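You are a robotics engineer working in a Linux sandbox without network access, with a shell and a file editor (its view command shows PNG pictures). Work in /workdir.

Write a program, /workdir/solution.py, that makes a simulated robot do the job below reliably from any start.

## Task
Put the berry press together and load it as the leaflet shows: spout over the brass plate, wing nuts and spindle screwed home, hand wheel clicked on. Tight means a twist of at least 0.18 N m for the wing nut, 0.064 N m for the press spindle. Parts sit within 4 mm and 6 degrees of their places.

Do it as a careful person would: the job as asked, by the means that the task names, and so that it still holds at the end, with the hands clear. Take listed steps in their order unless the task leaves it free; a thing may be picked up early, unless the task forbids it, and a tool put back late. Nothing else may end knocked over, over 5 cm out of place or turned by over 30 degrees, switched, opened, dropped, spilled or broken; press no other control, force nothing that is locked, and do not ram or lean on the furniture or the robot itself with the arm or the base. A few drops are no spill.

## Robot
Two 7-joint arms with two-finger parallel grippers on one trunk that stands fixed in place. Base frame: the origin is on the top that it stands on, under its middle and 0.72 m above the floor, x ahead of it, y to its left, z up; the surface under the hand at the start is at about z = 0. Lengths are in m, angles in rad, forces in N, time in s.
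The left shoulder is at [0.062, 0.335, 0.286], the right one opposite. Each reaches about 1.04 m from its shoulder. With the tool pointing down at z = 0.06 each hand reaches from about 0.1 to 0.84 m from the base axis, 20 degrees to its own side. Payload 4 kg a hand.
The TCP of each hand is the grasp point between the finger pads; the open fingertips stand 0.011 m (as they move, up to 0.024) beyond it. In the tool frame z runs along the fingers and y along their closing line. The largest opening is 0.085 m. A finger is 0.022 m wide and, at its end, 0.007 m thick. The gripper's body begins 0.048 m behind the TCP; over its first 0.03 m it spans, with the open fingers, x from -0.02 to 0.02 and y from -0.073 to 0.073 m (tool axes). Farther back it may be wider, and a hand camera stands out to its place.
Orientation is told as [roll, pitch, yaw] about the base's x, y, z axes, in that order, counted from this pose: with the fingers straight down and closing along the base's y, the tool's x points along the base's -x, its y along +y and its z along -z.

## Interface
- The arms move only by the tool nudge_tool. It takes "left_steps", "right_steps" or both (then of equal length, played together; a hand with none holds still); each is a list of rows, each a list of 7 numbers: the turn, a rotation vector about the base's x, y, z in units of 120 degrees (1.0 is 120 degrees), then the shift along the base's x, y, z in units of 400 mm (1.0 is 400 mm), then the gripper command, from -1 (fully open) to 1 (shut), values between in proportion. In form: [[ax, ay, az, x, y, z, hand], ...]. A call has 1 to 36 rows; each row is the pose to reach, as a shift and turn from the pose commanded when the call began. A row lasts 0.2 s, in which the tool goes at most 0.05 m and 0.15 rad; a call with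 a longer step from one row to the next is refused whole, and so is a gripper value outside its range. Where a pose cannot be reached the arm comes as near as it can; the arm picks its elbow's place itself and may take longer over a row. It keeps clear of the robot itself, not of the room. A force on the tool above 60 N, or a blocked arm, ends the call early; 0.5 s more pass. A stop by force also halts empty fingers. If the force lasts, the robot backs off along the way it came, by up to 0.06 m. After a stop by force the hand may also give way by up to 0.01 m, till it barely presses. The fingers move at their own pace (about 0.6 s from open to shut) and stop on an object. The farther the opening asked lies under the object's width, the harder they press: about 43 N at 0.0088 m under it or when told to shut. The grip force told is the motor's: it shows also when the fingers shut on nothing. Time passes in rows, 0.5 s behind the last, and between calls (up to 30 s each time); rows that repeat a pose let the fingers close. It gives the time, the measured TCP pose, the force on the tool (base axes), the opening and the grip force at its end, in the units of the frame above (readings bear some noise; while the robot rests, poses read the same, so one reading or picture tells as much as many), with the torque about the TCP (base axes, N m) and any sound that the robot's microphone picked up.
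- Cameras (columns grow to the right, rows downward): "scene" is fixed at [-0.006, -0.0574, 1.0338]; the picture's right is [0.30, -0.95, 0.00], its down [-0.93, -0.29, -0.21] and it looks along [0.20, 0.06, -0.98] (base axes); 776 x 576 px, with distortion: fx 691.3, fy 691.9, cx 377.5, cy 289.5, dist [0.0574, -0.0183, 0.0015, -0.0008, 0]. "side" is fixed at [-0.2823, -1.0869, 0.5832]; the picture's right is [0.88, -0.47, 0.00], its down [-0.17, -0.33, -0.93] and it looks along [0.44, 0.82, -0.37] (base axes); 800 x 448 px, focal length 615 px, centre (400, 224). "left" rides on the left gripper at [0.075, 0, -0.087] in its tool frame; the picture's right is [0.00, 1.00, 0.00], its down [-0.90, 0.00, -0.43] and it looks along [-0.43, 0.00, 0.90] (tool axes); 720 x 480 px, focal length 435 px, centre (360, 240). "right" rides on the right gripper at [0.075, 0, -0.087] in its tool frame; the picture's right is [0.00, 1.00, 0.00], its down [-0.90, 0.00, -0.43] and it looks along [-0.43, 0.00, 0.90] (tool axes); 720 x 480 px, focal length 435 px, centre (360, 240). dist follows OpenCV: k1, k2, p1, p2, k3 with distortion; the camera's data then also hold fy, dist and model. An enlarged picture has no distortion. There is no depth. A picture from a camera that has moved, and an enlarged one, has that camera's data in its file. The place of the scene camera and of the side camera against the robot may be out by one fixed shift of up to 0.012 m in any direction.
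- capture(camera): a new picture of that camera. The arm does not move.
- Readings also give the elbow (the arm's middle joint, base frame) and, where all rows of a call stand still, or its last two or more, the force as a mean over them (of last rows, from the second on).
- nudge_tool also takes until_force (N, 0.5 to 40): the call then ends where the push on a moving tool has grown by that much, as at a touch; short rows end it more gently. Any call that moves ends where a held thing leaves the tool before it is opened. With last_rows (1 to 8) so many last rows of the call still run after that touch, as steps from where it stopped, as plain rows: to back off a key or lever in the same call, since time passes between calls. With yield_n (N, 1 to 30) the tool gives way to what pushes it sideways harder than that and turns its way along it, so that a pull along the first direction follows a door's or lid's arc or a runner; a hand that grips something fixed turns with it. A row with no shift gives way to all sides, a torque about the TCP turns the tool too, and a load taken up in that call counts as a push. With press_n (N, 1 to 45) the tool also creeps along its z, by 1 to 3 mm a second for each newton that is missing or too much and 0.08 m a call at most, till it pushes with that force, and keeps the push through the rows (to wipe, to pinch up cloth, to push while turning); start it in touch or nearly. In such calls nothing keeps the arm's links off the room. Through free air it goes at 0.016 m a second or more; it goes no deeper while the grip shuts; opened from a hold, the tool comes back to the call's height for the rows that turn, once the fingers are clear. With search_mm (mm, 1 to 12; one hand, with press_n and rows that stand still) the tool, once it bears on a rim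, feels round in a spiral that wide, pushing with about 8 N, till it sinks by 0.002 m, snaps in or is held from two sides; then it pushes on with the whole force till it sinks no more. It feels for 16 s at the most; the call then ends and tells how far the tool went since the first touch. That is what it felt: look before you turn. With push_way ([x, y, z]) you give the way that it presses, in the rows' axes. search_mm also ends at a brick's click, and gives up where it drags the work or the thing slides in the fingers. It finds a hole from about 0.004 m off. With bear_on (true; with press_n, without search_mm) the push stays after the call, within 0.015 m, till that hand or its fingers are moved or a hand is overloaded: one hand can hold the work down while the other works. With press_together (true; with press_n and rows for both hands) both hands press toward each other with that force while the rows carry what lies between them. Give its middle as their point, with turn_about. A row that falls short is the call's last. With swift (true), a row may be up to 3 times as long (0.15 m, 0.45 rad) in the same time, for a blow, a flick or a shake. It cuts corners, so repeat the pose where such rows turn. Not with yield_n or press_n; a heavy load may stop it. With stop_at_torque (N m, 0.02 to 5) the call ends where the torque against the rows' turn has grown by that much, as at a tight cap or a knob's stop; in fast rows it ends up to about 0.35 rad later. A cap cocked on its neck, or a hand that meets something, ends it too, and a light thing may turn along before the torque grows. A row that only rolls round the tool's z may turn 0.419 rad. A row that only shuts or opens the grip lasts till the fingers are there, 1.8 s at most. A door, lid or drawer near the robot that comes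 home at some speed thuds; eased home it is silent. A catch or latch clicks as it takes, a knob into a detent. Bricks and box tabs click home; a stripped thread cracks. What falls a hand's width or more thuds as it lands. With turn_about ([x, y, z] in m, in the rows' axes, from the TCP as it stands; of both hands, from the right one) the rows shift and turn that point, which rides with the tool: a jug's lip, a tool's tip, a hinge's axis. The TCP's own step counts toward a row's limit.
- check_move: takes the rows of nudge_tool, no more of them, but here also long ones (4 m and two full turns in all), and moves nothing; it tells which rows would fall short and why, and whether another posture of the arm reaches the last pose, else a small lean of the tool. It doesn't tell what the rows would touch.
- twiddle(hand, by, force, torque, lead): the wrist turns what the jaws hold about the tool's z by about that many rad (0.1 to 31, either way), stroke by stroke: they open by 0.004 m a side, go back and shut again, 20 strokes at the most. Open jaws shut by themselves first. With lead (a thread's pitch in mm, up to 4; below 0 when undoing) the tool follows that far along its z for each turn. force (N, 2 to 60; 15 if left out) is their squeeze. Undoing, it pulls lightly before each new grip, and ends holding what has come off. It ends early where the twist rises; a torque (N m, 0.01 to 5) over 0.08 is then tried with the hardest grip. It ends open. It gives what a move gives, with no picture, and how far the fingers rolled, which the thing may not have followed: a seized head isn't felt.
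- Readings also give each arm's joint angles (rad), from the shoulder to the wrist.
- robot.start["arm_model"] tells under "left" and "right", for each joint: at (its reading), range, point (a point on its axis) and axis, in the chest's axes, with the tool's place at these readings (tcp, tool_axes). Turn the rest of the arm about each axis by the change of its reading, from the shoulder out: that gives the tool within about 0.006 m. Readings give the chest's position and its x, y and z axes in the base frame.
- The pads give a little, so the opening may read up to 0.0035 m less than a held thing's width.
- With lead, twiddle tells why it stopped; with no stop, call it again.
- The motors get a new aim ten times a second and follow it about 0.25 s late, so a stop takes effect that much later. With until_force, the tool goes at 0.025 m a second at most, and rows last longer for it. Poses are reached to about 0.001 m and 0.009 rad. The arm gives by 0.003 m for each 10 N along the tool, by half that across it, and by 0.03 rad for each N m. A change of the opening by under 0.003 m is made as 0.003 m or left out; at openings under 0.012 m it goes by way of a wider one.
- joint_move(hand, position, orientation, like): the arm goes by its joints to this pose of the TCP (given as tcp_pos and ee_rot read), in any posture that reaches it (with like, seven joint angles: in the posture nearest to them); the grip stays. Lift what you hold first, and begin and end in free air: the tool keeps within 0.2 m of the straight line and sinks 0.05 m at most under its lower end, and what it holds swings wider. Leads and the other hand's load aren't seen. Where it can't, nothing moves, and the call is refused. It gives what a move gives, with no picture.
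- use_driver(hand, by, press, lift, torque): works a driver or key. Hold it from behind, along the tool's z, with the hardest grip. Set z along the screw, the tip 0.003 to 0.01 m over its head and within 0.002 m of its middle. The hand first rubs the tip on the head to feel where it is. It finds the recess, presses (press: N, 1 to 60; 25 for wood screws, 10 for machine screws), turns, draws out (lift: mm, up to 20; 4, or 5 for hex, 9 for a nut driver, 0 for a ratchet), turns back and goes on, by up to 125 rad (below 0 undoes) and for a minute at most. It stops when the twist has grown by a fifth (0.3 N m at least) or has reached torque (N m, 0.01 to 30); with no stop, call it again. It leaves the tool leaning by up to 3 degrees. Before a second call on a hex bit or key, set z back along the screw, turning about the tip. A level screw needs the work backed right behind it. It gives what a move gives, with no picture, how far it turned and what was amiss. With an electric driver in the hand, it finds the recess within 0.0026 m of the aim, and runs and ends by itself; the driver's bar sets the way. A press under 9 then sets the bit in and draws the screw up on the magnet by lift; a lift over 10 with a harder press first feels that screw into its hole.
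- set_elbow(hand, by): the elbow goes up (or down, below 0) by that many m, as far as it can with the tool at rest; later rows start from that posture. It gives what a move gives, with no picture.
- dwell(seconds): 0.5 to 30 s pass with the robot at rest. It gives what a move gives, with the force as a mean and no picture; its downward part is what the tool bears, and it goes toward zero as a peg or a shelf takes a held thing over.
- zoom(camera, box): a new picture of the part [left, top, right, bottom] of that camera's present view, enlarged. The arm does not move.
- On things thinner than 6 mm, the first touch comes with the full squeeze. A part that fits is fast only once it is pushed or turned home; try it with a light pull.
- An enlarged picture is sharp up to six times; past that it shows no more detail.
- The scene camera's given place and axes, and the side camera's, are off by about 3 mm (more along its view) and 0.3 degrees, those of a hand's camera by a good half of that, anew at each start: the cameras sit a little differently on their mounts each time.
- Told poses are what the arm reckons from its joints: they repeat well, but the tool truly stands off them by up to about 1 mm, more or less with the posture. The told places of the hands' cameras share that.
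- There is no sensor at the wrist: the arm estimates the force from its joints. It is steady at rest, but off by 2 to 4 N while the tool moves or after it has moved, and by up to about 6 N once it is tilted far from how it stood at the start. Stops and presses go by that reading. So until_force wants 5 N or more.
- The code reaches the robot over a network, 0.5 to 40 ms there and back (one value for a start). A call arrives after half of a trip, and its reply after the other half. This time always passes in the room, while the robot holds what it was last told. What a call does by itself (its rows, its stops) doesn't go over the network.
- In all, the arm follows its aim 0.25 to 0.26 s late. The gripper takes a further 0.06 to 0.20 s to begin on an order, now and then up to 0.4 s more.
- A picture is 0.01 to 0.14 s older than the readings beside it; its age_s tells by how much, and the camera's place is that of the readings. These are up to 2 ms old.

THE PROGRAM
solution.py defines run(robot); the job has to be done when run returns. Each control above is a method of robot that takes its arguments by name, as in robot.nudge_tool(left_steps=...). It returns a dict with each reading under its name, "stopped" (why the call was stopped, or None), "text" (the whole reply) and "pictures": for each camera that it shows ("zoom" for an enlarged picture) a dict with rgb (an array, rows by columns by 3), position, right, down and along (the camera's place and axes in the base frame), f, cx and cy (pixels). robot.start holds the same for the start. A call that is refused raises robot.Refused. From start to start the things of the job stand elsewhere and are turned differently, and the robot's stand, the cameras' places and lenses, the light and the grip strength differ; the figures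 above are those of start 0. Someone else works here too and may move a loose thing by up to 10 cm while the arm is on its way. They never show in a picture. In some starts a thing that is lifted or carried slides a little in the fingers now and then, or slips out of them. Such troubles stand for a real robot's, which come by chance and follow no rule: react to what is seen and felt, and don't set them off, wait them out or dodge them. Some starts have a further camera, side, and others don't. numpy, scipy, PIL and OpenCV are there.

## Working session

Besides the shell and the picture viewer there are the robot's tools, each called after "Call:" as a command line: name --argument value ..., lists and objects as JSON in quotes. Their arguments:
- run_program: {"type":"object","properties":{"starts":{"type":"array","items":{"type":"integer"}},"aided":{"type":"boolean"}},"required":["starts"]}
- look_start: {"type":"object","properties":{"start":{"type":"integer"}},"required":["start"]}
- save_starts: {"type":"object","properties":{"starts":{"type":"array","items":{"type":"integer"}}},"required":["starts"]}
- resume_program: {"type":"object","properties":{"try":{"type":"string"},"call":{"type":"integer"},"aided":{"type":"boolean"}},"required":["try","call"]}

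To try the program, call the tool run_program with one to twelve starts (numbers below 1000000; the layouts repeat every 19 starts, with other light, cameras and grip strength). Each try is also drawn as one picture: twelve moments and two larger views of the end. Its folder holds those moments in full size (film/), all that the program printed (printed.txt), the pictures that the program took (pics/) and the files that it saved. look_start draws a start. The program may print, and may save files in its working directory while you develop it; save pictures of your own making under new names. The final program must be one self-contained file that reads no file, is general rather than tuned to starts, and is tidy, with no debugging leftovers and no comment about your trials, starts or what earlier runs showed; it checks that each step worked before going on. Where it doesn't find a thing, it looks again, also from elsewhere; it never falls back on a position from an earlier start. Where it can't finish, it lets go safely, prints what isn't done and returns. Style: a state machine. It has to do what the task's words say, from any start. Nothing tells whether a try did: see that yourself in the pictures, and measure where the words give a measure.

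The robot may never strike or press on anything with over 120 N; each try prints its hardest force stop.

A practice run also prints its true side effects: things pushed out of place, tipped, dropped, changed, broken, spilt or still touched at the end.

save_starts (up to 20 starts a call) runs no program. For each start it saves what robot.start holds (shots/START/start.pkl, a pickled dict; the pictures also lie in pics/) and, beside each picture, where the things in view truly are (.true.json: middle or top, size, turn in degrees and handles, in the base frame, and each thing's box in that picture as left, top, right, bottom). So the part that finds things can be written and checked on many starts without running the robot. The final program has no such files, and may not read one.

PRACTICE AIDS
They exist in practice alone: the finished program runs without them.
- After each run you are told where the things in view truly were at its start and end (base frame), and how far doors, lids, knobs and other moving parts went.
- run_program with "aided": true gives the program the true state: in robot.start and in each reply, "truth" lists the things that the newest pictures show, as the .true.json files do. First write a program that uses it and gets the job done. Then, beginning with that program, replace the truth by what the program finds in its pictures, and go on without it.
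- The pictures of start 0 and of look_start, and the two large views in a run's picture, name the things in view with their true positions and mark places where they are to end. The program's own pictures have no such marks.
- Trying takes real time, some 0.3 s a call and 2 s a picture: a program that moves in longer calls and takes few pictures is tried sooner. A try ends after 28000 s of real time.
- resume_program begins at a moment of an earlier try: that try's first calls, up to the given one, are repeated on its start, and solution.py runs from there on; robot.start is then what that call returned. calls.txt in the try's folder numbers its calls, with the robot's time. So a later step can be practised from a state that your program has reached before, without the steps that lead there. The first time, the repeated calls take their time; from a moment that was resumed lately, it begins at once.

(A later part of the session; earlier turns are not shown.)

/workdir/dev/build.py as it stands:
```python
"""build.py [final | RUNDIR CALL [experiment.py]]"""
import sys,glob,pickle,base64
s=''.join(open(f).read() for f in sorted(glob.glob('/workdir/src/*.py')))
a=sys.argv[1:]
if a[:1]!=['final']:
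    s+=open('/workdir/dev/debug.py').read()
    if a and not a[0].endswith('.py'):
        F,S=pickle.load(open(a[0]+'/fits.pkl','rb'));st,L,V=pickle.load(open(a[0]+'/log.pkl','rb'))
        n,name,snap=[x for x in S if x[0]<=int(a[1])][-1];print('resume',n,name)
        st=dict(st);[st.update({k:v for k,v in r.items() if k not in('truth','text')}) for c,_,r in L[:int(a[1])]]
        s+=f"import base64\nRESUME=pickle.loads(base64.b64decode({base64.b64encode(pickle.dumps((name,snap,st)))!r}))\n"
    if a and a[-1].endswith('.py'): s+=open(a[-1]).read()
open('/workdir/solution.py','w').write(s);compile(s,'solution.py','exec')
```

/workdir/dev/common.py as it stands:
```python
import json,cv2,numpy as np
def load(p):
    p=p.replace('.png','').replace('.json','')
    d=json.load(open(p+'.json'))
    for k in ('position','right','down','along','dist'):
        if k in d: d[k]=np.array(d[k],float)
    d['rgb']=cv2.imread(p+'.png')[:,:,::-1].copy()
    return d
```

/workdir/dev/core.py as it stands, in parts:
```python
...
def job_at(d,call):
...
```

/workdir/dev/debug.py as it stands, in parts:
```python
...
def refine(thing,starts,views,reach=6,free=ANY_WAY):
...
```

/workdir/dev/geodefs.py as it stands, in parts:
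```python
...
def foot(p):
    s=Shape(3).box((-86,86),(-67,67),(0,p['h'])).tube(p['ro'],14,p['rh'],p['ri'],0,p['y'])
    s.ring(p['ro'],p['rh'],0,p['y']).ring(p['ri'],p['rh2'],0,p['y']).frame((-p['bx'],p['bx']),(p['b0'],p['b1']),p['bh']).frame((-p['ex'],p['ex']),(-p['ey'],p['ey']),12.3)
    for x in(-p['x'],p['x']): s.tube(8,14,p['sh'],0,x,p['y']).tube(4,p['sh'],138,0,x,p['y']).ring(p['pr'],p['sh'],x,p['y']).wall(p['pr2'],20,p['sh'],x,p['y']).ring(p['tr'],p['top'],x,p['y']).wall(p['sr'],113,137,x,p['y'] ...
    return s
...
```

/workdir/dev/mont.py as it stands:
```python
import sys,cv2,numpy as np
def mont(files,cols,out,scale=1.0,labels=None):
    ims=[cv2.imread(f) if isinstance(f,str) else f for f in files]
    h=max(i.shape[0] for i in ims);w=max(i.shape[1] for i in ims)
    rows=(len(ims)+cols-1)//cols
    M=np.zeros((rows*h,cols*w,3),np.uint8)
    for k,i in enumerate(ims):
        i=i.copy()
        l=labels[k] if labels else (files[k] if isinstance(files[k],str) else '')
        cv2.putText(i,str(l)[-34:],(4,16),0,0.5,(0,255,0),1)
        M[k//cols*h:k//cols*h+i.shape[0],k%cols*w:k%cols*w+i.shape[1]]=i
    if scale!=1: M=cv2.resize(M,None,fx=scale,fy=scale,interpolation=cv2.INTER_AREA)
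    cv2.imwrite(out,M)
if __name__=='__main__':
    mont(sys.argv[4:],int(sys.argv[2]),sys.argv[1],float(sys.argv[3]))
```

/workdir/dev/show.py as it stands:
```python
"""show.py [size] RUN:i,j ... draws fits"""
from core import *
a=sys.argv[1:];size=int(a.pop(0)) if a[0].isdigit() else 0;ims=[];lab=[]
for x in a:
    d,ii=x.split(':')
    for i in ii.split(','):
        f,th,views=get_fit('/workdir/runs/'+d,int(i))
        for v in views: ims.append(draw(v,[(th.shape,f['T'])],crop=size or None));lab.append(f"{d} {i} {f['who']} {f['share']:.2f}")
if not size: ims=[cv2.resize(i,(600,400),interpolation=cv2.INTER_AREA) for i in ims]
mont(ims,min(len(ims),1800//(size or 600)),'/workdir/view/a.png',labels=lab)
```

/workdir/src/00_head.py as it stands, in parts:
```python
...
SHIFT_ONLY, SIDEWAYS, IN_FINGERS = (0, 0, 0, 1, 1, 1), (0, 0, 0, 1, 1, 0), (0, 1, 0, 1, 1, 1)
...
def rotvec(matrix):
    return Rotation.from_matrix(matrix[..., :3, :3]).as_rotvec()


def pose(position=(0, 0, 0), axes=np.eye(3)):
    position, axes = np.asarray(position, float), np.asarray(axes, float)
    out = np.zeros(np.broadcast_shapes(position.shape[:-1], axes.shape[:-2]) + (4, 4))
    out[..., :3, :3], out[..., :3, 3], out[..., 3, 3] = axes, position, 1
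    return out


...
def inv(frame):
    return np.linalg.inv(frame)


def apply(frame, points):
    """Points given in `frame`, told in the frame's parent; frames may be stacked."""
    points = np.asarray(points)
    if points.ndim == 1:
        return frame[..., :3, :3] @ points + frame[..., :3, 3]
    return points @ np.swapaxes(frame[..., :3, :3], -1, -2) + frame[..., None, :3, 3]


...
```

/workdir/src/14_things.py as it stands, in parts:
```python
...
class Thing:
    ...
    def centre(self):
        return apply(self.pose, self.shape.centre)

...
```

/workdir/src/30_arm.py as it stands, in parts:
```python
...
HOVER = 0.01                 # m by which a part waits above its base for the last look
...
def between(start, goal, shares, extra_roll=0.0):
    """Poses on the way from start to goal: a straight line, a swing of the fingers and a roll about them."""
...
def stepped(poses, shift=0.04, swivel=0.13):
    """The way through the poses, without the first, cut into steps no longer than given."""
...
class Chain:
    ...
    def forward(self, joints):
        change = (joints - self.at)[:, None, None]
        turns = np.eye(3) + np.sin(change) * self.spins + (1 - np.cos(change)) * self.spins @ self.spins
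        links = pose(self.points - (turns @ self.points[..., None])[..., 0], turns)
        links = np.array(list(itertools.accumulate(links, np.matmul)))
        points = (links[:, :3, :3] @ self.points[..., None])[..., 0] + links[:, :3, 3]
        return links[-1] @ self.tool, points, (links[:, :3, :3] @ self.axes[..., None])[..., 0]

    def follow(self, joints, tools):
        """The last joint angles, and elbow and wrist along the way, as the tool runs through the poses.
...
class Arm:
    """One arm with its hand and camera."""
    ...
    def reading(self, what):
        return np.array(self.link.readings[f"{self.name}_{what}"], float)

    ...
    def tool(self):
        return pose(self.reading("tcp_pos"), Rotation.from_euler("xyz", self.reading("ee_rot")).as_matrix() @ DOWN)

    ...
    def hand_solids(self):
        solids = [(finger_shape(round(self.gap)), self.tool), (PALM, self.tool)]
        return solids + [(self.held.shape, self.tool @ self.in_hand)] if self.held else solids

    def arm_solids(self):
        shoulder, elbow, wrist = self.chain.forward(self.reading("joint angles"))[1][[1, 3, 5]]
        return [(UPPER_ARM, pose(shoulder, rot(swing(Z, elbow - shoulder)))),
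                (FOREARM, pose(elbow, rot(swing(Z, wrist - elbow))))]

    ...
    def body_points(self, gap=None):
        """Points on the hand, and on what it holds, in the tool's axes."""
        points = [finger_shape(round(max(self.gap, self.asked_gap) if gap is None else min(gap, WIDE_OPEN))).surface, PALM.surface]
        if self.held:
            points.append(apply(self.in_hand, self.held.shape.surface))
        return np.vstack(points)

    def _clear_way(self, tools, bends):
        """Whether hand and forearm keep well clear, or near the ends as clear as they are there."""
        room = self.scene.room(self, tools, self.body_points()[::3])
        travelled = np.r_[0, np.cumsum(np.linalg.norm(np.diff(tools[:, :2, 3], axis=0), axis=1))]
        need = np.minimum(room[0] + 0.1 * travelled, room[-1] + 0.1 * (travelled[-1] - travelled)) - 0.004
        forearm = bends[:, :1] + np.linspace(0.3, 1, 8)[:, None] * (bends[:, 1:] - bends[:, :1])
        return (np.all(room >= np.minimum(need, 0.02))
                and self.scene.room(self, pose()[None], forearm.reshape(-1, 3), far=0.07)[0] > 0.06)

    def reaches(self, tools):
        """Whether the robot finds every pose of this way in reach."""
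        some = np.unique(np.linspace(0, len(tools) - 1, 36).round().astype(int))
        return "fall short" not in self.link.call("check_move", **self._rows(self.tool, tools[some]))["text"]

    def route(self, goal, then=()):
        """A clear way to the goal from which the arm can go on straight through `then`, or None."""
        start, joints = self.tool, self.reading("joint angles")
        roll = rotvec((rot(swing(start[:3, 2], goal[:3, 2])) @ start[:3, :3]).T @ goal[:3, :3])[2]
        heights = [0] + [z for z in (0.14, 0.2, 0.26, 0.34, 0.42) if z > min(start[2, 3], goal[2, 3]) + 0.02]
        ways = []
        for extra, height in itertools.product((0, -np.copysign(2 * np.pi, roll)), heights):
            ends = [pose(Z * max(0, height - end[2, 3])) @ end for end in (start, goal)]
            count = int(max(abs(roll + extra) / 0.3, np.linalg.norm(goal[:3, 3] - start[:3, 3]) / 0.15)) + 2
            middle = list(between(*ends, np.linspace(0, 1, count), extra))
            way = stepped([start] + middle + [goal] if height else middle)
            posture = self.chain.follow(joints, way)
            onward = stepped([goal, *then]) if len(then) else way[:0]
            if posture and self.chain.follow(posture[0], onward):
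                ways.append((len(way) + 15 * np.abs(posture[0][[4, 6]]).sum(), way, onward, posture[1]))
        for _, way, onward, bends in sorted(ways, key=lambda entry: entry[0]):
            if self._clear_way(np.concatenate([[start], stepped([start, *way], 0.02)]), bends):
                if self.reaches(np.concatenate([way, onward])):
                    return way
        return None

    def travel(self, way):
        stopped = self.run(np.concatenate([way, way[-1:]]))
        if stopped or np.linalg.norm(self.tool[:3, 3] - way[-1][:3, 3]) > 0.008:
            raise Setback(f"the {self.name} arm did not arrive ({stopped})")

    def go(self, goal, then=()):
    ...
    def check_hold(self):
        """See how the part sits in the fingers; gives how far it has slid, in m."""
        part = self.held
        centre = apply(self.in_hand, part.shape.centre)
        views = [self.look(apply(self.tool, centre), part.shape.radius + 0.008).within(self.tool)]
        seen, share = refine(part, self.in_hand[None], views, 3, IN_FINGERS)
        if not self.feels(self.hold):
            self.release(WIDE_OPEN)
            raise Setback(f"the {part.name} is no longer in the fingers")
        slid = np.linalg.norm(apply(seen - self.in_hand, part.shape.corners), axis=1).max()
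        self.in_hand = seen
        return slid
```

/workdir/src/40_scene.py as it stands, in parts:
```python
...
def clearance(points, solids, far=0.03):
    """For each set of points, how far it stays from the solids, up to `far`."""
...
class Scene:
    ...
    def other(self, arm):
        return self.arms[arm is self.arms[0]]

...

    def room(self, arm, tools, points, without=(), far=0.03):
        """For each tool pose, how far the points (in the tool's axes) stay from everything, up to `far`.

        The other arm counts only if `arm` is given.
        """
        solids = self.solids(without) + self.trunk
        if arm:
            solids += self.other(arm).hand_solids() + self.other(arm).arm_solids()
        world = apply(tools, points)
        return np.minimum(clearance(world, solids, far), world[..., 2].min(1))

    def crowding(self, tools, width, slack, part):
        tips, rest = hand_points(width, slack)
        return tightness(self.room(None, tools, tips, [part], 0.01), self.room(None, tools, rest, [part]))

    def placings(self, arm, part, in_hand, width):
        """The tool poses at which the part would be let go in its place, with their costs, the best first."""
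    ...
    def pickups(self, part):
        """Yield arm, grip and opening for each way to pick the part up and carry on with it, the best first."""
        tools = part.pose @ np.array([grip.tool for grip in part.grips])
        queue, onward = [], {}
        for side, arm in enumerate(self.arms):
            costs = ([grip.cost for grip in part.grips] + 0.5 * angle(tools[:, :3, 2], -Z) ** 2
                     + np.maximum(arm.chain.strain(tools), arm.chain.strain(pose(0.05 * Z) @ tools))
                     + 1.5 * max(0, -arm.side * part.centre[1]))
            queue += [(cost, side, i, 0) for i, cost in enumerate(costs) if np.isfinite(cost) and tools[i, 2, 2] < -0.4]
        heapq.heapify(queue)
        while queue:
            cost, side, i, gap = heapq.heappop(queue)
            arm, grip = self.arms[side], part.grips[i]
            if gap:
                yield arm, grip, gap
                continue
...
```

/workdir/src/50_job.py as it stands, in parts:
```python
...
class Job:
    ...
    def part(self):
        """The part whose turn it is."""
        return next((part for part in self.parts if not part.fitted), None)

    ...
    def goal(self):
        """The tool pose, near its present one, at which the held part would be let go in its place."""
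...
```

```bash
cd /workdir; tail -45 runs/010_start8/log.txt | cut -c1-220; echo ------; tail -14 runs/010_start0/log.txt | cut -c1-220; echo -----; tail -12 runs/010_start7/log.txt | cut -c1-220
```

```text
    # 105 nudge_tool right {} [] z 41.6 F [0. 0. 0.] M [-0.05 -0.22 -0.11] gap 63.3 grip 0.1 q7 -0.321
[106 t149 cpu32] VERIFY STRAINER PLATE right
   fit11 measure_press press foot s 0.65 d [-0.1  0.  -0.1] r [0. 0. 0.] at [247.   52.7  -1.5] tilt 0.0 yaw 41.9 err [-0.3 -0.5 -2.1] ttilt 0
   fit12 measure_press strainer plate s 0.79 d [-0.1  0.2  0.7] r [-0.3  0.1 -7.4] at [247.1  52.6  18.2] tilt 0.3 yaw 169.4 err [ 0.1 -0.3  0.2] ttilt 0
[113 t152 cpu33] NEXT_PART SLATTED CAGE right
[113 t152 cpu33] AIM SLATTED CAGE right
   fit13 measure_press press foot s 0.58 d [-0.4  0.1  0.2] r [ 0.   0.  -0.1] at [246.7  52.9  -1.3] tilt 0.0 yaw 41.8 err [-0.7 -0.3 -1.9] ttilt 0
   fit14 measure_press strainer plate s 0.83 d [ 0.1 -0.  -0. ] r [ 0.3  0.2 -0.6] at [246.8  52.8  18.3] tilt 0.3 yaw 168.7 err [-0.1 -0.2  0.3] ttilt 0
[122 t165 cpu34] LOCATE SLATTED CAGE left
   fit15 locate slatted cage s 0.60 d [ 0.6  0.9 -0.2] r [-124.   128.5   -1.8] at [244.7 462.   69.8] tilt 179.9 yaw -89.5 err [-0.4  0.  -0.2] ttilt 0
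[127 t172 cpu35] PICK SLATTED CAGE left
   take left w 72.5 cost 0.17 final True lean 8 worldlean 8 q [-1.47  0.65 -1.22  2.31  0.76  0.9  -0.82]
   fit16 take slatted cage s 0.59 d [0.2 0.1 0. ] r [-0. -0.  0.] at [244.6 461.8   9.8] tilt 0.1 yaw -89.5 err [-0.3 -0.2 -0.2] ttilt 0
    # 134 nudge_tool left {'until_force': 8} [] z 63.3 F [ 1.  -1.4  2.2] M [ 0.27  0.14 -0.16] gap 85.1 grip 0.0 q7 -0.962
    # 138 nudge_tool left {} [] z 62.8 F [-0.4 -0.5  0.8] M [ 0.26  0.02 -0.05] gap 71.7 grip 37.6 q7 -0.969
   fit17 check_hold slatted cage s 0.63 d [ 0.1  0.  -0.2] r [-0.  -0.1 -0. ] at [244.5 461.5  35.5] tilt 0.5 yaw -89.2 err [-0.3 -0.3 -0.5] ttilt 0
[140 t185 cpu35] CARRY SLATTED CAGE left
   fit18 check_hold slatted cage s 0.62 d [-0.1 -0.   0.3] r [ 0.   0.1 -0. ] at [246.9  52.8  46.9] tilt 0.5 yaw 131.5 err [-0.3 -0.  -0.1] ttilt 1
[146 t195 cpu36] SET_IN SLATTED CAGE left
    # 147 nudge_tool left {'until_force': 6} [] z 75.1 F [ 0.7 -0.4  0.2] M [ 0.06 -0.04  0.03] gap 71.7 grip 37.4 q7 -0.141
    # 148 nudge_tool left {} [] z 75.2 F [ 0.7 -0.2  0.9] M [ 0.03 -0.04  0.03] gap 78.7 grip 0.0 q7 -0.141
[149 t200 cpu36] VERIFY SLATTED CAGE left
   fit19 measure_press press foot s 0.56 d [-0.1  0.1 -1.4] r [ 0.  0. -0.] at [246.6  53.   -2.8] tilt 0.0 yaw 41.8 err [-0.8 -0.3 -3.3] ttilt 0
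   fit20 measure_press slatted cage s 0.57 d [-0.   0.3 -0.7] r [ 0.2 -0.3  2.8] at [247.1  53.2  21.6] tilt 0.4 yaw 134.3 err [-0.1  0.1 -0.4] ttilt 0
[156 t203 cpu37] NEXT_PART BERRY POUCH left
[156 t203 cpu37] AIM BERRY POUCH left
    # 159 joint_move left {} [] z 379.7 F [-0.4 -0.2 -1.6] M [ 0.11 -0.27  0.04] gap 84.8 grip 0.2 q7 0.031
   fit21 measure_press press foot s 0.69 d [ 0.2 -0.6  1.6] r [0.  0.  0.2] at [246.8  52.4  -1.1] tilt 0.0 yaw 42.0 err [-0.5 -0.8 -1.7] ttilt 0
   fit22 measure_press slatted cage s 0.61 d [-0.4 -0.2 -1.6] r [-0.4  0.4 -3.7] at [246.6  52.2  21.7] tilt 0.2 yaw 130.8 err [-0.3 -0.7 -0.3] ttilt 0
[166 t220 cpu38] LOCATE BERRY POUCH right
   fit23 locate berry pouch s 0.73 d [ 0.9  0.6 -0.2] r [168.3 -59.1  -9.8] at [ 280.2 -181.2   45.9] tilt 179.0 yaw -172.3 err [-0.1 -0.3 -0.1] ttilt 0
[171 t225 cpu39] PICK BERRY POUCH right
   take right w 53 cost 0.17 final True lean 8 worldlean 9 q [ 0.26  0.47 -0.43  2.22  0.3   0.66 -0.26]
   fit24 take berry pouch s 0.74 d [-0. -0.  0.] r [ 0.  0. -0.] at [ 279.6 -181.2    9.9] tilt 1.0 yaw -172.3 err [-0.1 -0.2 -0.1] ttilt 0
    # 178 nudge_tool right {'until_force': 8} [] z 54.7 F [-1.4 -0.9 -1.8] M [-0.02 -0.33  0.11] gap 65.2 grip 0.1 q7 -0.314
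    # 180 nudge_tool right {} [] z 54.8 F [-1.8 -0.1 -1.8] M [-0.1  -0.17 -0.04] gap 52.9 grip 17.4 q7 -0.307
   fit25 check_hold berry pouch s 0.73 d [-0.  -0.3  0.1] r [ 0.   1.7 -0. ] at [ 279.9 -180.6   34.9] tilt 1.4 yaw -172.2 err [-0.3  0.  -0.1] ttilt 0
[182 t236 cpu41] CARRY BERRY POUCH right
   fit26 check_hold berry pouch s 0.49 d [ 1.3 -0.3  1. ] r [  0.  -13.3  -0. ] at [244.6  50.5  90.8] tilt 13.5 yaw -153.6 err [-0.1  1.  -1.7] ttilt 1
   fit27 check_hold berry pouch s 0.58 d [-0.7  0.3 -1.5] r [-0.  13.5 -0. ] at [248.5  55.4  93.5] tilt 13.3 yaw -153.6 err [ 0.3 -0.1  0. ] ttilt 12
   fit28 check_hold berry pouch s 0.48 d [ 1.  -0.2  1.5] r [  0.  -17.1   0. ] at [243.7  48.8  90.5] tilt 17.1 yaw -154.0 err [ 0.6  1.2 -1.3] ttilt 1
   fit29 check_hold berry pouch s 0.62 d [-1.   0.1 -1.1] r [ 0.  15.7  0. ] at [248.8  55.3  93.6] tilt 15.8 yaw -153.7 err [ 0.1  0.2 -0.1] ttilt 16
  [200] SETBACK in carry berry pouch: the berry pouch keeps sliding in the fingers
[200 t254 cpu41] RECOVER BERRY POUCH right
fitted 3/11 real 293 cpu 41
------
[118 t148 cpu36] NEXT_PART SLATTED CAGE right
[118 t148 cpu36] AIM SLATTED CAGE right
[118 t148 cpu36] LOCATE SLATTED CAGE right
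   fit15 locate slatted cage s 0.66 d [ 0.   0.4 -2.4] r [-132.7  121.     0.6] at [215.4 292.1  69.6] tilt 179.8 yaw 35.4 err [ 0.3  0.1 -0.4] ttilt 0
[123 t156 cpu37] PICK SLATTED CAGE right
   take right w 72.5 cost 0.00 final True lean 0 worldlean 0 q [ 1.18  1.   -0.36  0.96  0.31  1.23 -0.87]
   fit16 take slatted cage s 0.57 d [ 0.  -0.2  0. ] r [0. 0. 0.] at [215.4 292.3   9.5] tilt 0.2 yaw 35.4 err [ 0.5  0.2 -0.5] ttilt 0
    # 130 nudge_tool right {'until_force': 8} [] z 60.3 F [ 1.5 -1.8  1.6] M [ 0.2   0.17 -0.11] gap 85.2 grip 0.0 q7 -0.874
    # 134 nudge_tool right {} [] z 61.1 F [-0.3  0.7 -0.1] M [-0.08  0.01 -0.07] gap 72.0 grip 33.6 q7 -0.88
   fit17 check_hold slatted cage s 0.65 d [ 0.4 -0.  -0.7] r [ 0.  -0.4  0. ] at [215.4 292.4  35.8] tilt 0.3 yaw 35.6 err [-0.4  0.4 -0.2] ttilt 0
[136 t171 cpu38] CARRY SLATTED CAGE right
  [136] SETBACK in carry slatted cage: the right arm finds no way to bring the slatted cage to the press
[136 t171 cpu39] RECOVER SLATTED CAGE right
fitted 2/11 real 214 cpu 39
-----
[88 t127 cpu32] LOCATE STRAINER PLATE right
   fit9 locate strainer plate s 0.69 d [ 0.5 -0.7 -0.6] r [-16.2  -2.5 115.7] at [197.2 319.    6.4] tilt 8.4 yaw 122.3 err [-0.8 -1.1 -0.7] ttilt 9
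[93 t134 cpu33] PICK STRAINER PLATE right
   take right w 57.4 cost 0.17 final True lean 8 worldlean 3 q [ 1.3   1.03 -0.16  0.98  0.15  1.09 -1.66]
   fit10 take strainer plate s 0.70 d [-0.3 -0.8  0. ] r [-0.  0. -0.] at [198.  319.2   6. ] tilt 8.4 yaw 122.3 err [-0. -1. -1.] ttilt 9
    # 97 nudge_tool right {'until_force': 8} [] z 31.9 F [ 0.1 -0.5 -0.2] M [0.19 0.04 0.25] gap 69.1 grip 0.0 q7 -1.66
    # 101 nudge_tool right {} [] z 31.9 F [ 0.9 -0.4 -0.5] M [-0.05  0.29  0.13] gap 57.1 grip 45.0 q7 -1.655
   fit11 check_hold strainer plate s 0.68 d [ 0.5  0.  -0.6] r [-0.   0.4  0. ] at [198.7 319.   31.9] tilt 8.7 yaw 122.2 err [ 0.7 -1.1 -0.2] ttilt 9
[103 t145 cpu35] CARRY STRAINER PLATE right
  [103] SETBACK in carry strainer plate: the right arm finds no way to bring the strainer plate to the press
[103 t145 cpu36] RECOVER STRAINER PLATE right
fitted 1/11 real 186 cpu 36
```

View /workdir/start0/pics/000_scene.png

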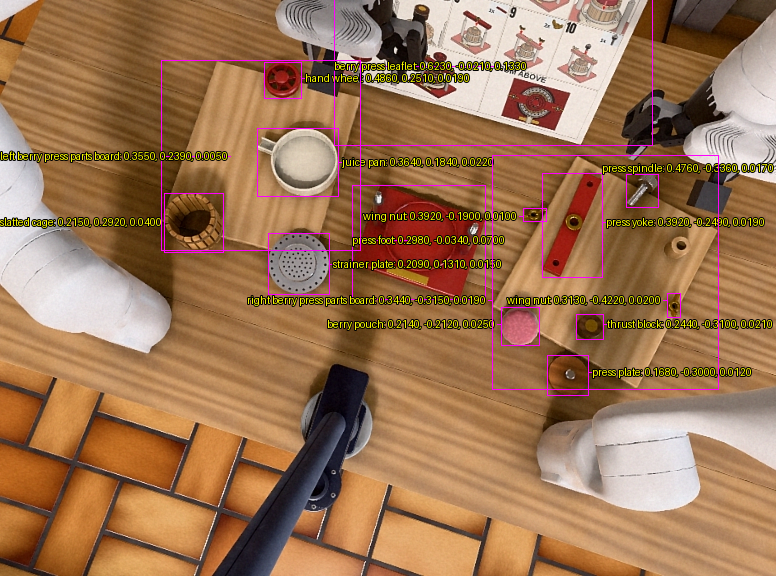

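```bash
cd /workdir/dev && cat > t10.py <<'EOF'
from core import *
for d,c in (('010_start0',136),('010_start7',103)):
    job=job_at('/workdir/runs/'+d,c);arm=job.arm;part=job.part
    lift = pose((part.entry - part.fall + HOVER) * Z)
    P=job.scene.placings(arm,part,arm.in_hand,arm.hold.width)
    print(d,len(P),[round(c,2) for c,_ in P[:8]],arm.reading('joint angles'))
    def cw(self,tools,bends):
        room = self.scene.room(self, tools, self.body_points()[::3])
        travelled = np.r_[0, np.cumsum(np.linalg.norm(np.diff(tools[:, :2, 3], axis=0), axis=1))]
        need = np.minimum(room[0] + 0.1 * travelled, room[-1] + 0.1 * (travelled[-1] - travelled)) - 0.004
        forearm = bends[:, :1] + np.linspace(0.3, 1, 8)[:, None] * (bends[:, 1:] - bends[:, :1])
        print('  top',tools[:,2,3].max().round(2),'slack',(room-np.minimum(need,0.02)).min().round(4),'fore',self.scene.room(self, pose()[None], forearm.reshape(-1, 3), far=0.07)[0].round(3),self.scene.room(self, pose()[None], forearm[0], far=0.07)[0].round(3))
        return False
    Arm._clear_way=cw
    for _,t in P[:2]: arm.route(lift@t,[t])
    o=job.scene.other(arm);print(o.reading('joint angles'),o.tool[:3,3],o.chain.forward(o.reading('joint angles'))[1][[1,3,5]],arm.chain.forward(arm.reading('joint angles'))[1][[1,3,5]])
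EOF
python t10.py; ls /workdir/runs/010_start0 /workdir/runs/010_start0/film
```

```text
010_start0 16 [np.float64(0.16), np.float64(0.2), np.float64(0.24), np.float64(0.26), np.float64(0.29), np.float64(0.3), np.float64(0.34), np.float64(0.35)] [ 1.185  1.014 -0.346  0.979  0.314  1.187 -0.873]
  top 0.1 slack -0.0264 fore 0.07 0.07
  top 0.14 slack -0.0247 fore 0.07 0.07
  top 0.2 slack -0.0081 fore 0.07 0.07
  top 0.26 slack -0.0019 fore 0.068 0.07
  top 0.1 slack -0.0265 fore 0.07 0.07
  top 0.14 slack -0.0254 fore 0.07 0.07
  top 0.2 slack -0.0081 fore 0.07 0.07
  top 0.26 slack -0.0019 fore 0.068 0.07
[-0.443  0.197 -0.101  1.401  0.021  1.545 -0.005] [0.429 0.47  0.38 ] [[0.058 0.335 0.286]
 [0.131 0.37  0.699]
 [0.43  0.47  0.691]] [[ 0.065 -0.332  0.286]
 [ 0.199 -0.002  0.51 ]
 [ 0.216  0.29   0.396]]
010_start7 11 [np.float64(1.11), np.float64(1.14), np.float64(1.14), np.float64(1.16), np.float64(1.37), np.float64(1.62), np.float64(1.66), np.float64(1.7)] [ 1.3    1.044 -0.15   0.974  0.143  1.08  -1.651]
  top 0.07 slack -0.0116 fore 0.07 0.07
  top 0.14 slack -0.0041 fore 0.051 0.06
  top 0.2 slack -0.0124 fore 0.043 0.059
  top 0.26 slack -0.0192 fore 0.035 0.059
  top 0.07 slack -0.0113 fore 0.07 0.07
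  top 0.14 slack -0.0041 fore 0.051 0.06
  top 0.2 slack -0.0124 fore 0.043 0.059
  top 0.26 slack -0.0192 fore 0.035 0.059
[-0.262  0.192  0.133  1.408 -0.024  1.543  0.04 ] [0.43 0.47 0.38] [[0.059 0.335 0.286]
 [0.137 0.356 0.699]
 [0.43  0.471 0.69 ]] [[ 0.065 -0.331  0.286]
 [ 0.162  0.019  0.498]
 [ 0.194  0.302  0.366]]
/workdir/runs/010_start0:
calls.txt
film
film.png
fits.pkl
log.pkl
log.txt
pics
printed.txt
solution.py

/workdir/runs/010_start0/film:
00_0s.png
01_17s.png
02_31s.png
03_42s.png
04_76s.png
05_88s.png
06_94s.png
07_107s.png
08_121s.png
09_137s.png
10_155s.png
11_171s.png
```

```bash
cd /workdir/dev && python show.py 010_start8:25,26,27
```

```text
(no output)
```

View /workdir/view/a.png

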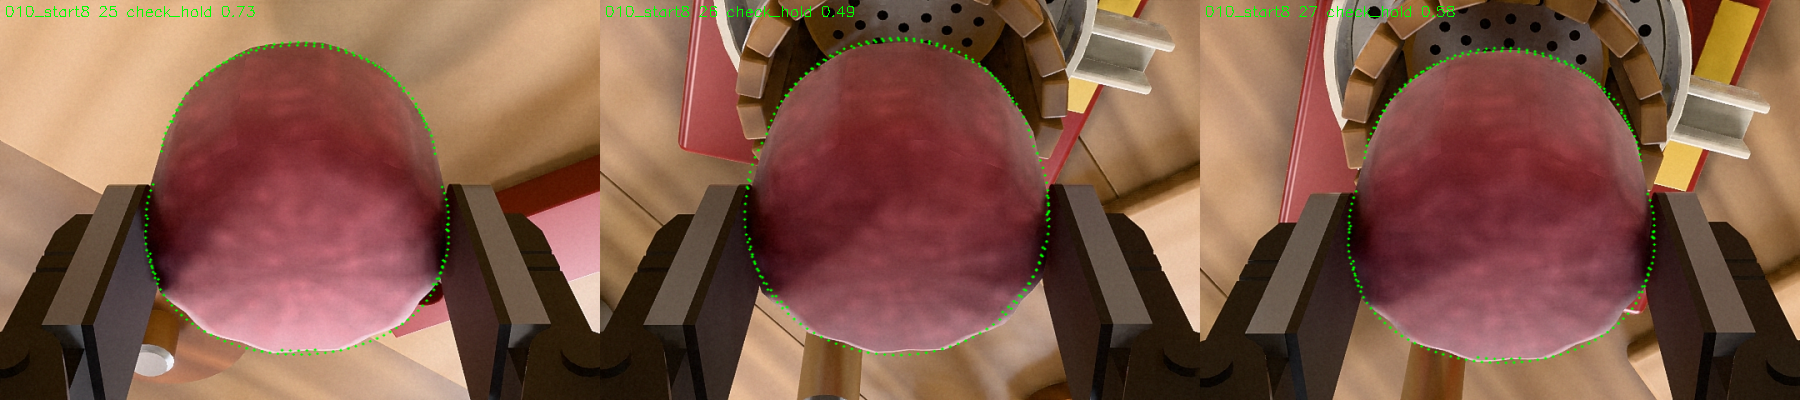

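```bash
cd /workdir && python - <<'EOF'
import re
p='src/30_arm.py';s=open(p).read()
a=s.index('    def _clear_way(');b=s.index('    def reaches(')
s=s[:a]+'''    def _clear_way(self, tools, bends, margin):
        """Whether hand and forearm keep `margin` clear, or near the ends as clear as they are there."""
        room = self.scene.room(self, tools, self.body_points()[::3])
        travelled = np.r_[0, np.cumsum(np.linalg.norm(np.diff(tools[:, :2, 3], axis=0), axis=1))]
        need = np.minimum(room[0] + 5 * margin * travelled, room[-1] + 5 * margin * (travelled[-1] - travelled))
        if np.any(room < np.minimum(need - 0.004, margin)):
            return False
        forearm = bends[:, :1] + np.linspace(0.3, 1, 8)[:, None] * (bends[:, 1:] - bends[:, :1])
        room = clearance(forearm, self.scene.obstacles(self), 0.06)
        return room.min() > min(room[0], room[-1], 0.045 + margin) - 0.005

'''+s[b:]
a=s.index('        heights = [0] +');b=s.index('    def travel(')
s=s[:a]+'''        heights = [0] + [z for z in (0.14, 0.2, 0.26, 0.34, 0.42) if z > min(start[2, 3], goal[2, 3]) + 0.02]
        onward = stepped([goal, *then]).reshape(-1, 4, 4)
        for bulge, margin in ((0, 0.02), (0.08, 0.02), (0, 0.01), (0.08, 0.01), (0.18, 0.01)):
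            ways = []
            for extra, height in itertools.product((0, -np.copysign(2 * np.pi, roll)), heights):
                ends = [pose(Z * max(0, height - end[2, 3])) @ end for end in (start, goal)]
                count = int(max(abs(roll + extra) / 0.3, np.linalg.norm(goal[:3, 3] - start[:3, 3]) / 0.15)) + 2
                shares = np.linspace(0, 1, max(count, 7) if bulge else count)
                middle = pose(np.outer(bulge * np.sin(np.pi * shares), X)) @ between(*ends, shares, extra)
                way = stepped([start, *middle, goal] if height else middle)
                posture = self.chain.follow(joints, way)
                if posture and self.chain.follow(posture[0], onward):
                    ways.append((len(way) + 15 * np.abs(posture[0][[4, 6]]).sum(), way, posture[1]))
            for _, way, bends in sorted(ways, key=lambda entry: entry[0]):
                if self._clear_way(np.concatenate([[start], stepped([start, *way], 0.02)]), bends, margin):
                    if self.reaches(np.concatenate([way, onward])):
                        return way
            if not ways and bulge:
                break
        return None

'''+s[b:]
s=s.replace('''        seen, share = refine(part, self.in_hand[None], views, 3, IN_FINGERS)
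''','''        seen, share = refine(part, self.in_hand[None], views, 3, SHIFT_ONLY)
        if not part.shape.rounded:
            tipped, tipped_share = refine(part, np.array([self.in_hand, seen]), views, 3, IN_FINGERS)
            if tipped_share > share + 0.1 * np.linalg.norm(rotvec(inv(seen) @ tipped)):
                seen, share = tipped, tipped_share
''')
open(p,'w').write(s)
p='src/40_scene.py';s=open(p).read()
a=s.index('    def room(');b=s.index('    def crowding(')
s=s[:a]+'''    def obstacles(self, arm, without=()):
        """The things and the robot's trunk; also the other arm, if `arm` is given."""
        solids = self.solids(without) + self.trunk
        return solids + self.other(arm).hand_solids() + self.other(arm).arm_solids() if arm else solids

    def room(self, arm, tools, points, without=(), far=0.03):
        """For each tool pose, how far the points (in the tool's axes) stay from all obstacles, up to `far`."""
        world = apply(tools, points)
        return np.minimum(clearance(world, self.obstacles(arm, without), far), world[..., 2].min(1))

'''+s[b:]
s=s.replace("+ 1.5 * max(0, -arm.side * part.centre[1]))","+ 2.5 * max(0, -arm.side * part.centre[1]))")
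open(p,'w').write(s)
EOF
cd dev && cat > t10.py <<'EOF'
from core import *
for d,c in (('010_start0',136),('010_start7',103)):
    job=job_at('/workdir/runs/'+d,c);arm=job.arm;part=job.part
    lift = pose((part.entry - part.fall + HOVER) * Z)
    P=job.scene.placings(arm,part,arm.in_hand,arm.hold.width)
    for _,t in P[:3]:
        t0=time.time();w=arm.route(lift@t,[t]);print(d,None if w is None else (len(w),w[:,:3,3].max(0)),time.time()-t0)
EOF
python t10.py; cd ..; python dev/build.py runs/010_start8 182
```

```text
010_start0 (15, array([0.304, 0.292, 0.2  ])) 0.37759900093078613
010_start0 (15, array([0.304, 0.292, 0.2  ])) 0.36541318893432617
010_start0 (15, array([0.304, 0.292, 0.2  ])) 0.3536982536315918
010_start7 None 0.6733334064483643
010_start7 None 0.6862585544586182
010_start7 None 0.793022632598877
resume 182 carry
```

```bash
cd /workdir/dev && cat > t10.py <<'EOF'
from core import *
for d,c in (('010_start7',103),):
    job=job_at('/workdir/runs/'+d,c);arm=job.arm;part=job.part
    print(job.foot.pose[:3,3])
    lift = pose((part.entry - part.fall + HOVER) * Z)
    P=job.scene.placings(arm,part,arm.in_hand,arm.hold.width)
    def cw(self,tools,bends,margin):
        room = self.scene.room(self, tools, self.body_points()[::3])
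        travelled = np.r_[0, np.cumsum(np.linalg.norm(np.diff(tools[:, :2, 3], axis=0), axis=1))]
        need = np.minimum(room[0] + 5*margin * travelled, room[-1] + 5*margin * (travelled[-1] - travelled)) - 0.004
        forearm = bends[:, :1] + np.linspace(0.3, 1, 8)[:, None] * (bends[:, 1:] - bends[:, :1])
        r=clearance(forearm, self.scene.obstacles(self), 0.06)
        print('  max',tools[:,:3,3].max(0).round(2),margin,'slack',(room-np.minimum(need,margin)).min().round(4),'fore',r.min().round(3),r[[0,-1]],(room*1000).round())
        return False
    Arm._clear_way=cw
    for _,t in P[:1]: arm.route(lift@t,[t])
EOF
python t10.py
```

```text
[ 0.35   0.127 -0.001]
  max [0.35 0.32 0.07] 0.02 slack -0.0116 fore 0.06 [0.06 0.06] [ 8. 18. 26. 26. 26. 26. 27. 26. 20. 13.  5.  5.  5.  5.  6.  6.  8.  9. 10.]
  max [0.35 0.32 0.14] 0.02 slack -0.0041 fore 0.051 [0.06 0.06] [ 8.  7.  7.  6.  4.  2. -1. 13. 26. 30. 30. 30. 30. 30. 30. 30. 30. 30. 23. 16. 11.  8. 10. 12. 15. 14. 14. 14. 10.]
  max [0.35 0.32 0.2 ] 0.02 slack -0.0124 fore 0.043 [0.059 0.06 ] [ 8.  7.  7.  4.  1. -1. -4. -6. -9.  5. 19. 30. 30. 30. 30. 30. 30. 30. 30. 30. 30. 30. 30. 30. 30. 30. 30. 28. 19. 18. 15. 14. 14. 14. 10.]
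  max [0.35 0.32 0.26] 0.02 slack -0.0192 fore 0.035 [0.059 0.06 ] [  8.   7.   7.   4.   2.  -1.  -3.  -6.  -8. -10. -12. -14. -16.  -2.  12.  25.  30.  30.  30.  30.  30.  30.  30.  30.  30.  30.  30.  30.  30.  30.  30.  30.  30.  30.  29.  19.  18.  14.  14.
  14.  10.]
  max [0.37 0.32 0.07] 0.02 slack -0.0229 fore 0.06 [0.06 0.06] [ 8. 25. 24. 23. 22. 22. 22. 21. 21. 19.  8. -4. -7. -7. -6. -6. -6. -0. 10.]
  max [0.37 0.32 0.14] 0.02 slack -0.0184 fore 0.051 [0.06 0.06] [ 8.  7.  7.  6.  4.  2. -1. 18. 30. 30. 30. 30. 30. 30. 30. 21. 10. -0. -2. -3. -2. -2. -3.  3. 15. 14. 14. 14. 10.]
  max [0.37 0.32 0.2 ] 0.02 slack -0.0124 fore 0.043 [0.059 0.06 ] [ 8.  7.  7.  4.  1. -1. -4. -6. -9. 10. 28. 30. 30. 30. 30. 30. 30. 30. 30. 30. 30. 30. 30. 30. 30. 30. 30. 28. 19. 18. 15. 14. 14. 14. 10.]
  max [0.37 0.32 0.26] 0.02 slack -0.0192 fore 0.035 [0.059 0.06 ] [  8.   7.   7.   4.   2.  -1.  -3.  -6.  -8. -10. -12. -14. -16.   2.  20.  30.  30.  30.  30.  30.  30.  30.  30.  30.  30.  30.  30.  30.  30.  30.  30.  30.  30.  30.  29.  19.  18.  14.  14.
  14.  10.]
  max [0.35 0.32 0.07] 0.01 slack -0.0053 fore 0.06 [0.06 0.06] [ 8. 18. 26. 26. 26. 26. 27. 26. 20. 13.  5.  5.  5.  5.  6.  6.  8.  9. 10.]
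  max [0.35 0.32 0.14] 0.01 slack -0.0041 fore 0.051 [0.06 0.06] [ 8.  7.  7.  6.  4.  2. -1. 13. 26. 30. 30. 30. 30. 30. 30. 30. 30. 30. 23. 16. 11.  8. 10. 12. 15. 14. 14. 14. 10.]
  max [0.35 0.32 0.2 ] 0.01 slack -0.0124 fore 0.043 [0.059 0.06 ] [ 8.  7.  7.  4.  1. -1. -4. -6. -9.  5. 19. 30. 30. 30. 30. 30. 30. 30. 30. 30. 30. 30. 30. 30. 30. 30. 30. 28. 19. 18. 15. 14. 14. 14. 10.]
  max [0.35 0.32 0.26] 0.01 slack -0.0192 fore 0.035 [0.059 0.06 ] [  8.   7.   7.   4.   2.  -1.  -3.  -6.  -8. -10. -12. -14. -16.  -2.  12.  25.  30.  30.  30.  30.  30.  30.  30.  30.  30.  30.  30.  30.  30.  30.  30.  30.  30.  30.  29.  19.  18.  14.  14.
  14.  10.]
  max [0.37 0.32 0.07] 0.01 slack -0.0167 fore 0.06 [0.06 0.06] [ 8. 25. 24. 23. 22. 22. 22. 21. 21. 19.  8. -4. -7. -7. -6. -6. -6. -0. 10.]
  max [0.37 0.32 0.14] 0.01 slack -0.0132 fore 0.051 [0.06 0.06] [ 8.  7.  7.  6.  4.  2. -1. 18. 30. 30. 30. 30. 30. 30. 30. 21. 10. -0. -2. -3. -2. -2. -3.  3. 15. 14. 14. 14. 10.]
  max [0.37 0.32 0.2 ] 0.01 slack -0.0124 fore 0.043 [0.059 0.06 ] [ 8.  7.  7.  4.  1. -1. -4. -6. -9. 10. 28. 30. 30. 30. 30. 30. 30. 30. 30. 30. 30. 30. 30. 30. 30. 30. 30. 28. 19. 18. 15. 14. 14. 14. 10.]
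  max [0.37 0.32 0.26] 0.01 slack -0.0192 fore 0.035 [0.059 0.06 ] [  8.   7.   7.   4.   2.  -1.  -3.  -6.  -8. -10. -12. -14. -16.   2.  20.  30.  30.  30.  30.  30.  30.  30.  30.  30.  30.  30.  30.  30.  30.  30.  30.  30.  30.  30.  29.  19.  18.  14.  14.
  14.  10.]
  max [0.45 0.32 0.07] 0.01 slack -0.0153 fore 0.06 [0.06 0.06] [ 8. 23. 24. 22. 21. 20. 20. 21. 19. 18. 18.  8.  3. -1. 13. 16. 19. 22. 23. 25. 27. 15.  4.  2. -2. -7. -4.  4. 10.]
  max [0.45 0.32 0.14] 0.01 slack -0.0118 fore 0.051 [0.06 0.06] [ 8.  7.  7.  6.  4.  2. -1. 19. 30. 30. 30. 30. 30. 30. 30. 28. 21. 17. 17. 16. 19. 24. 30. 28. 27. 17.  9.  2.  1. -3.  2.  5. 15. 14. 14. 14. 10.]
  max [0.45 0.32 0.2 ] 0.01 slack -0.0124 fore 0.043 [0.059 0.06 ] [ 8.  7.  7.  4.  1. -1. -4. -6. -9. 11. 30. 30. 30. 30. 30. 30. 30. 30. 30. 30. 30. 30. 30. 30. 30. 30. 30. 30. 30. 30. 30. 30. 30. 30. 30. 28. 19. 18. 15. 14. 14. 14. 10.]
```

Call:
resume_program --try "010_start8" --call 182 --aided true

```text
start 8: the program ran to its end; ended at 314 s after 70 calls; force stops 0; side effects: none; picture: runs/011_start8/film.png
truly, at the start (base frame, m): press foot middle [0.252, 0.048, 0.07], turned 42.0 degrees; juice pan middle [0.422, 0.278, 0.022], turned -11.0 degrees; strainer plate middle [0.209, 0.266, 0.017], turned -120.0 degrees; slatted cage middle [0.245, 0.462, 0.04], turned -139.0 degrees; berry pouch middle [0.28, -0.181, 0.028], turned -85.0 degrees; press plate middle [0.183, -0.2, 0.012], turned 102.0 degrees; thrust block middle [0.258, -0.353, 0.011], turned -23.0 degrees; press yoke middle [0.316, -0.272, 0.019], turned 156.0 degrees; wing nut middle [0.474, -0.11, 0.02], turned -76.0 degrees; wing nut middle [0.373, -0.119, 0.02], turned 102.0 degrees; press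 spindle middle [0.498, -0.174, 0.019], turned -27.0 degrees; hand wheel middle [0.361, 0.457, 0.019], turned -95.0 degrees; berry press leaflet middle [0.624, 0.119, 0.133], turned -90.0 degrees; right berry press parts board middle [0.357, -0.195, 0.019], turned -90.0 degrees; left berry press parts board middle [0.339, 0.361, 0.005], turned -93.0 degrees
truly, at the end (base frame, m): press foot middle [0.252, 0.048, 0.07], turned 42.0 degrees; juice pan middle [0.256, 0.044, 0.026], turned 42.0 degrees; strainer plate middle [0.247, 0.053, 0.025], turned -127.0 degrees; slatted cage middle [0.247, 0.053, 0.052], turned 82.0 degrees; berry pouch middle [0.247, 0.052, 0.05], turned -67.0 degrees; press plate middle [0.248, 0.052, 0.08], turned 92.0 degrees; thrust block middle [0.258, -0.353, 0.011], turned -23.0 degrees; press yoke middle [0.316, -0.272, 0.019], turned 156.0 degrees; wing nut middle [0.474, -0.11, 0.02], turned -76.0 degrees; wing nut middle [0.373, -0.119, 0.02], turned 102.0 degrees; press spindle middle [0.498, -0.174, 0.019], turned -28.0 degrees; hand wheel middle [0.361, 0.457, 0.019], turned -95.0 degrees; right berry press parts board middle [0.357, -0.195, 0.019], turned -90.0 degrees; left berry press parts board middle [0.339, 0.361, 0.005], turned -93.0 degrees
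  [70] SETBACK in locate thrust block: the thrust block is no longer where it was seen
fitted 5/11 real 89 cpu 9
```

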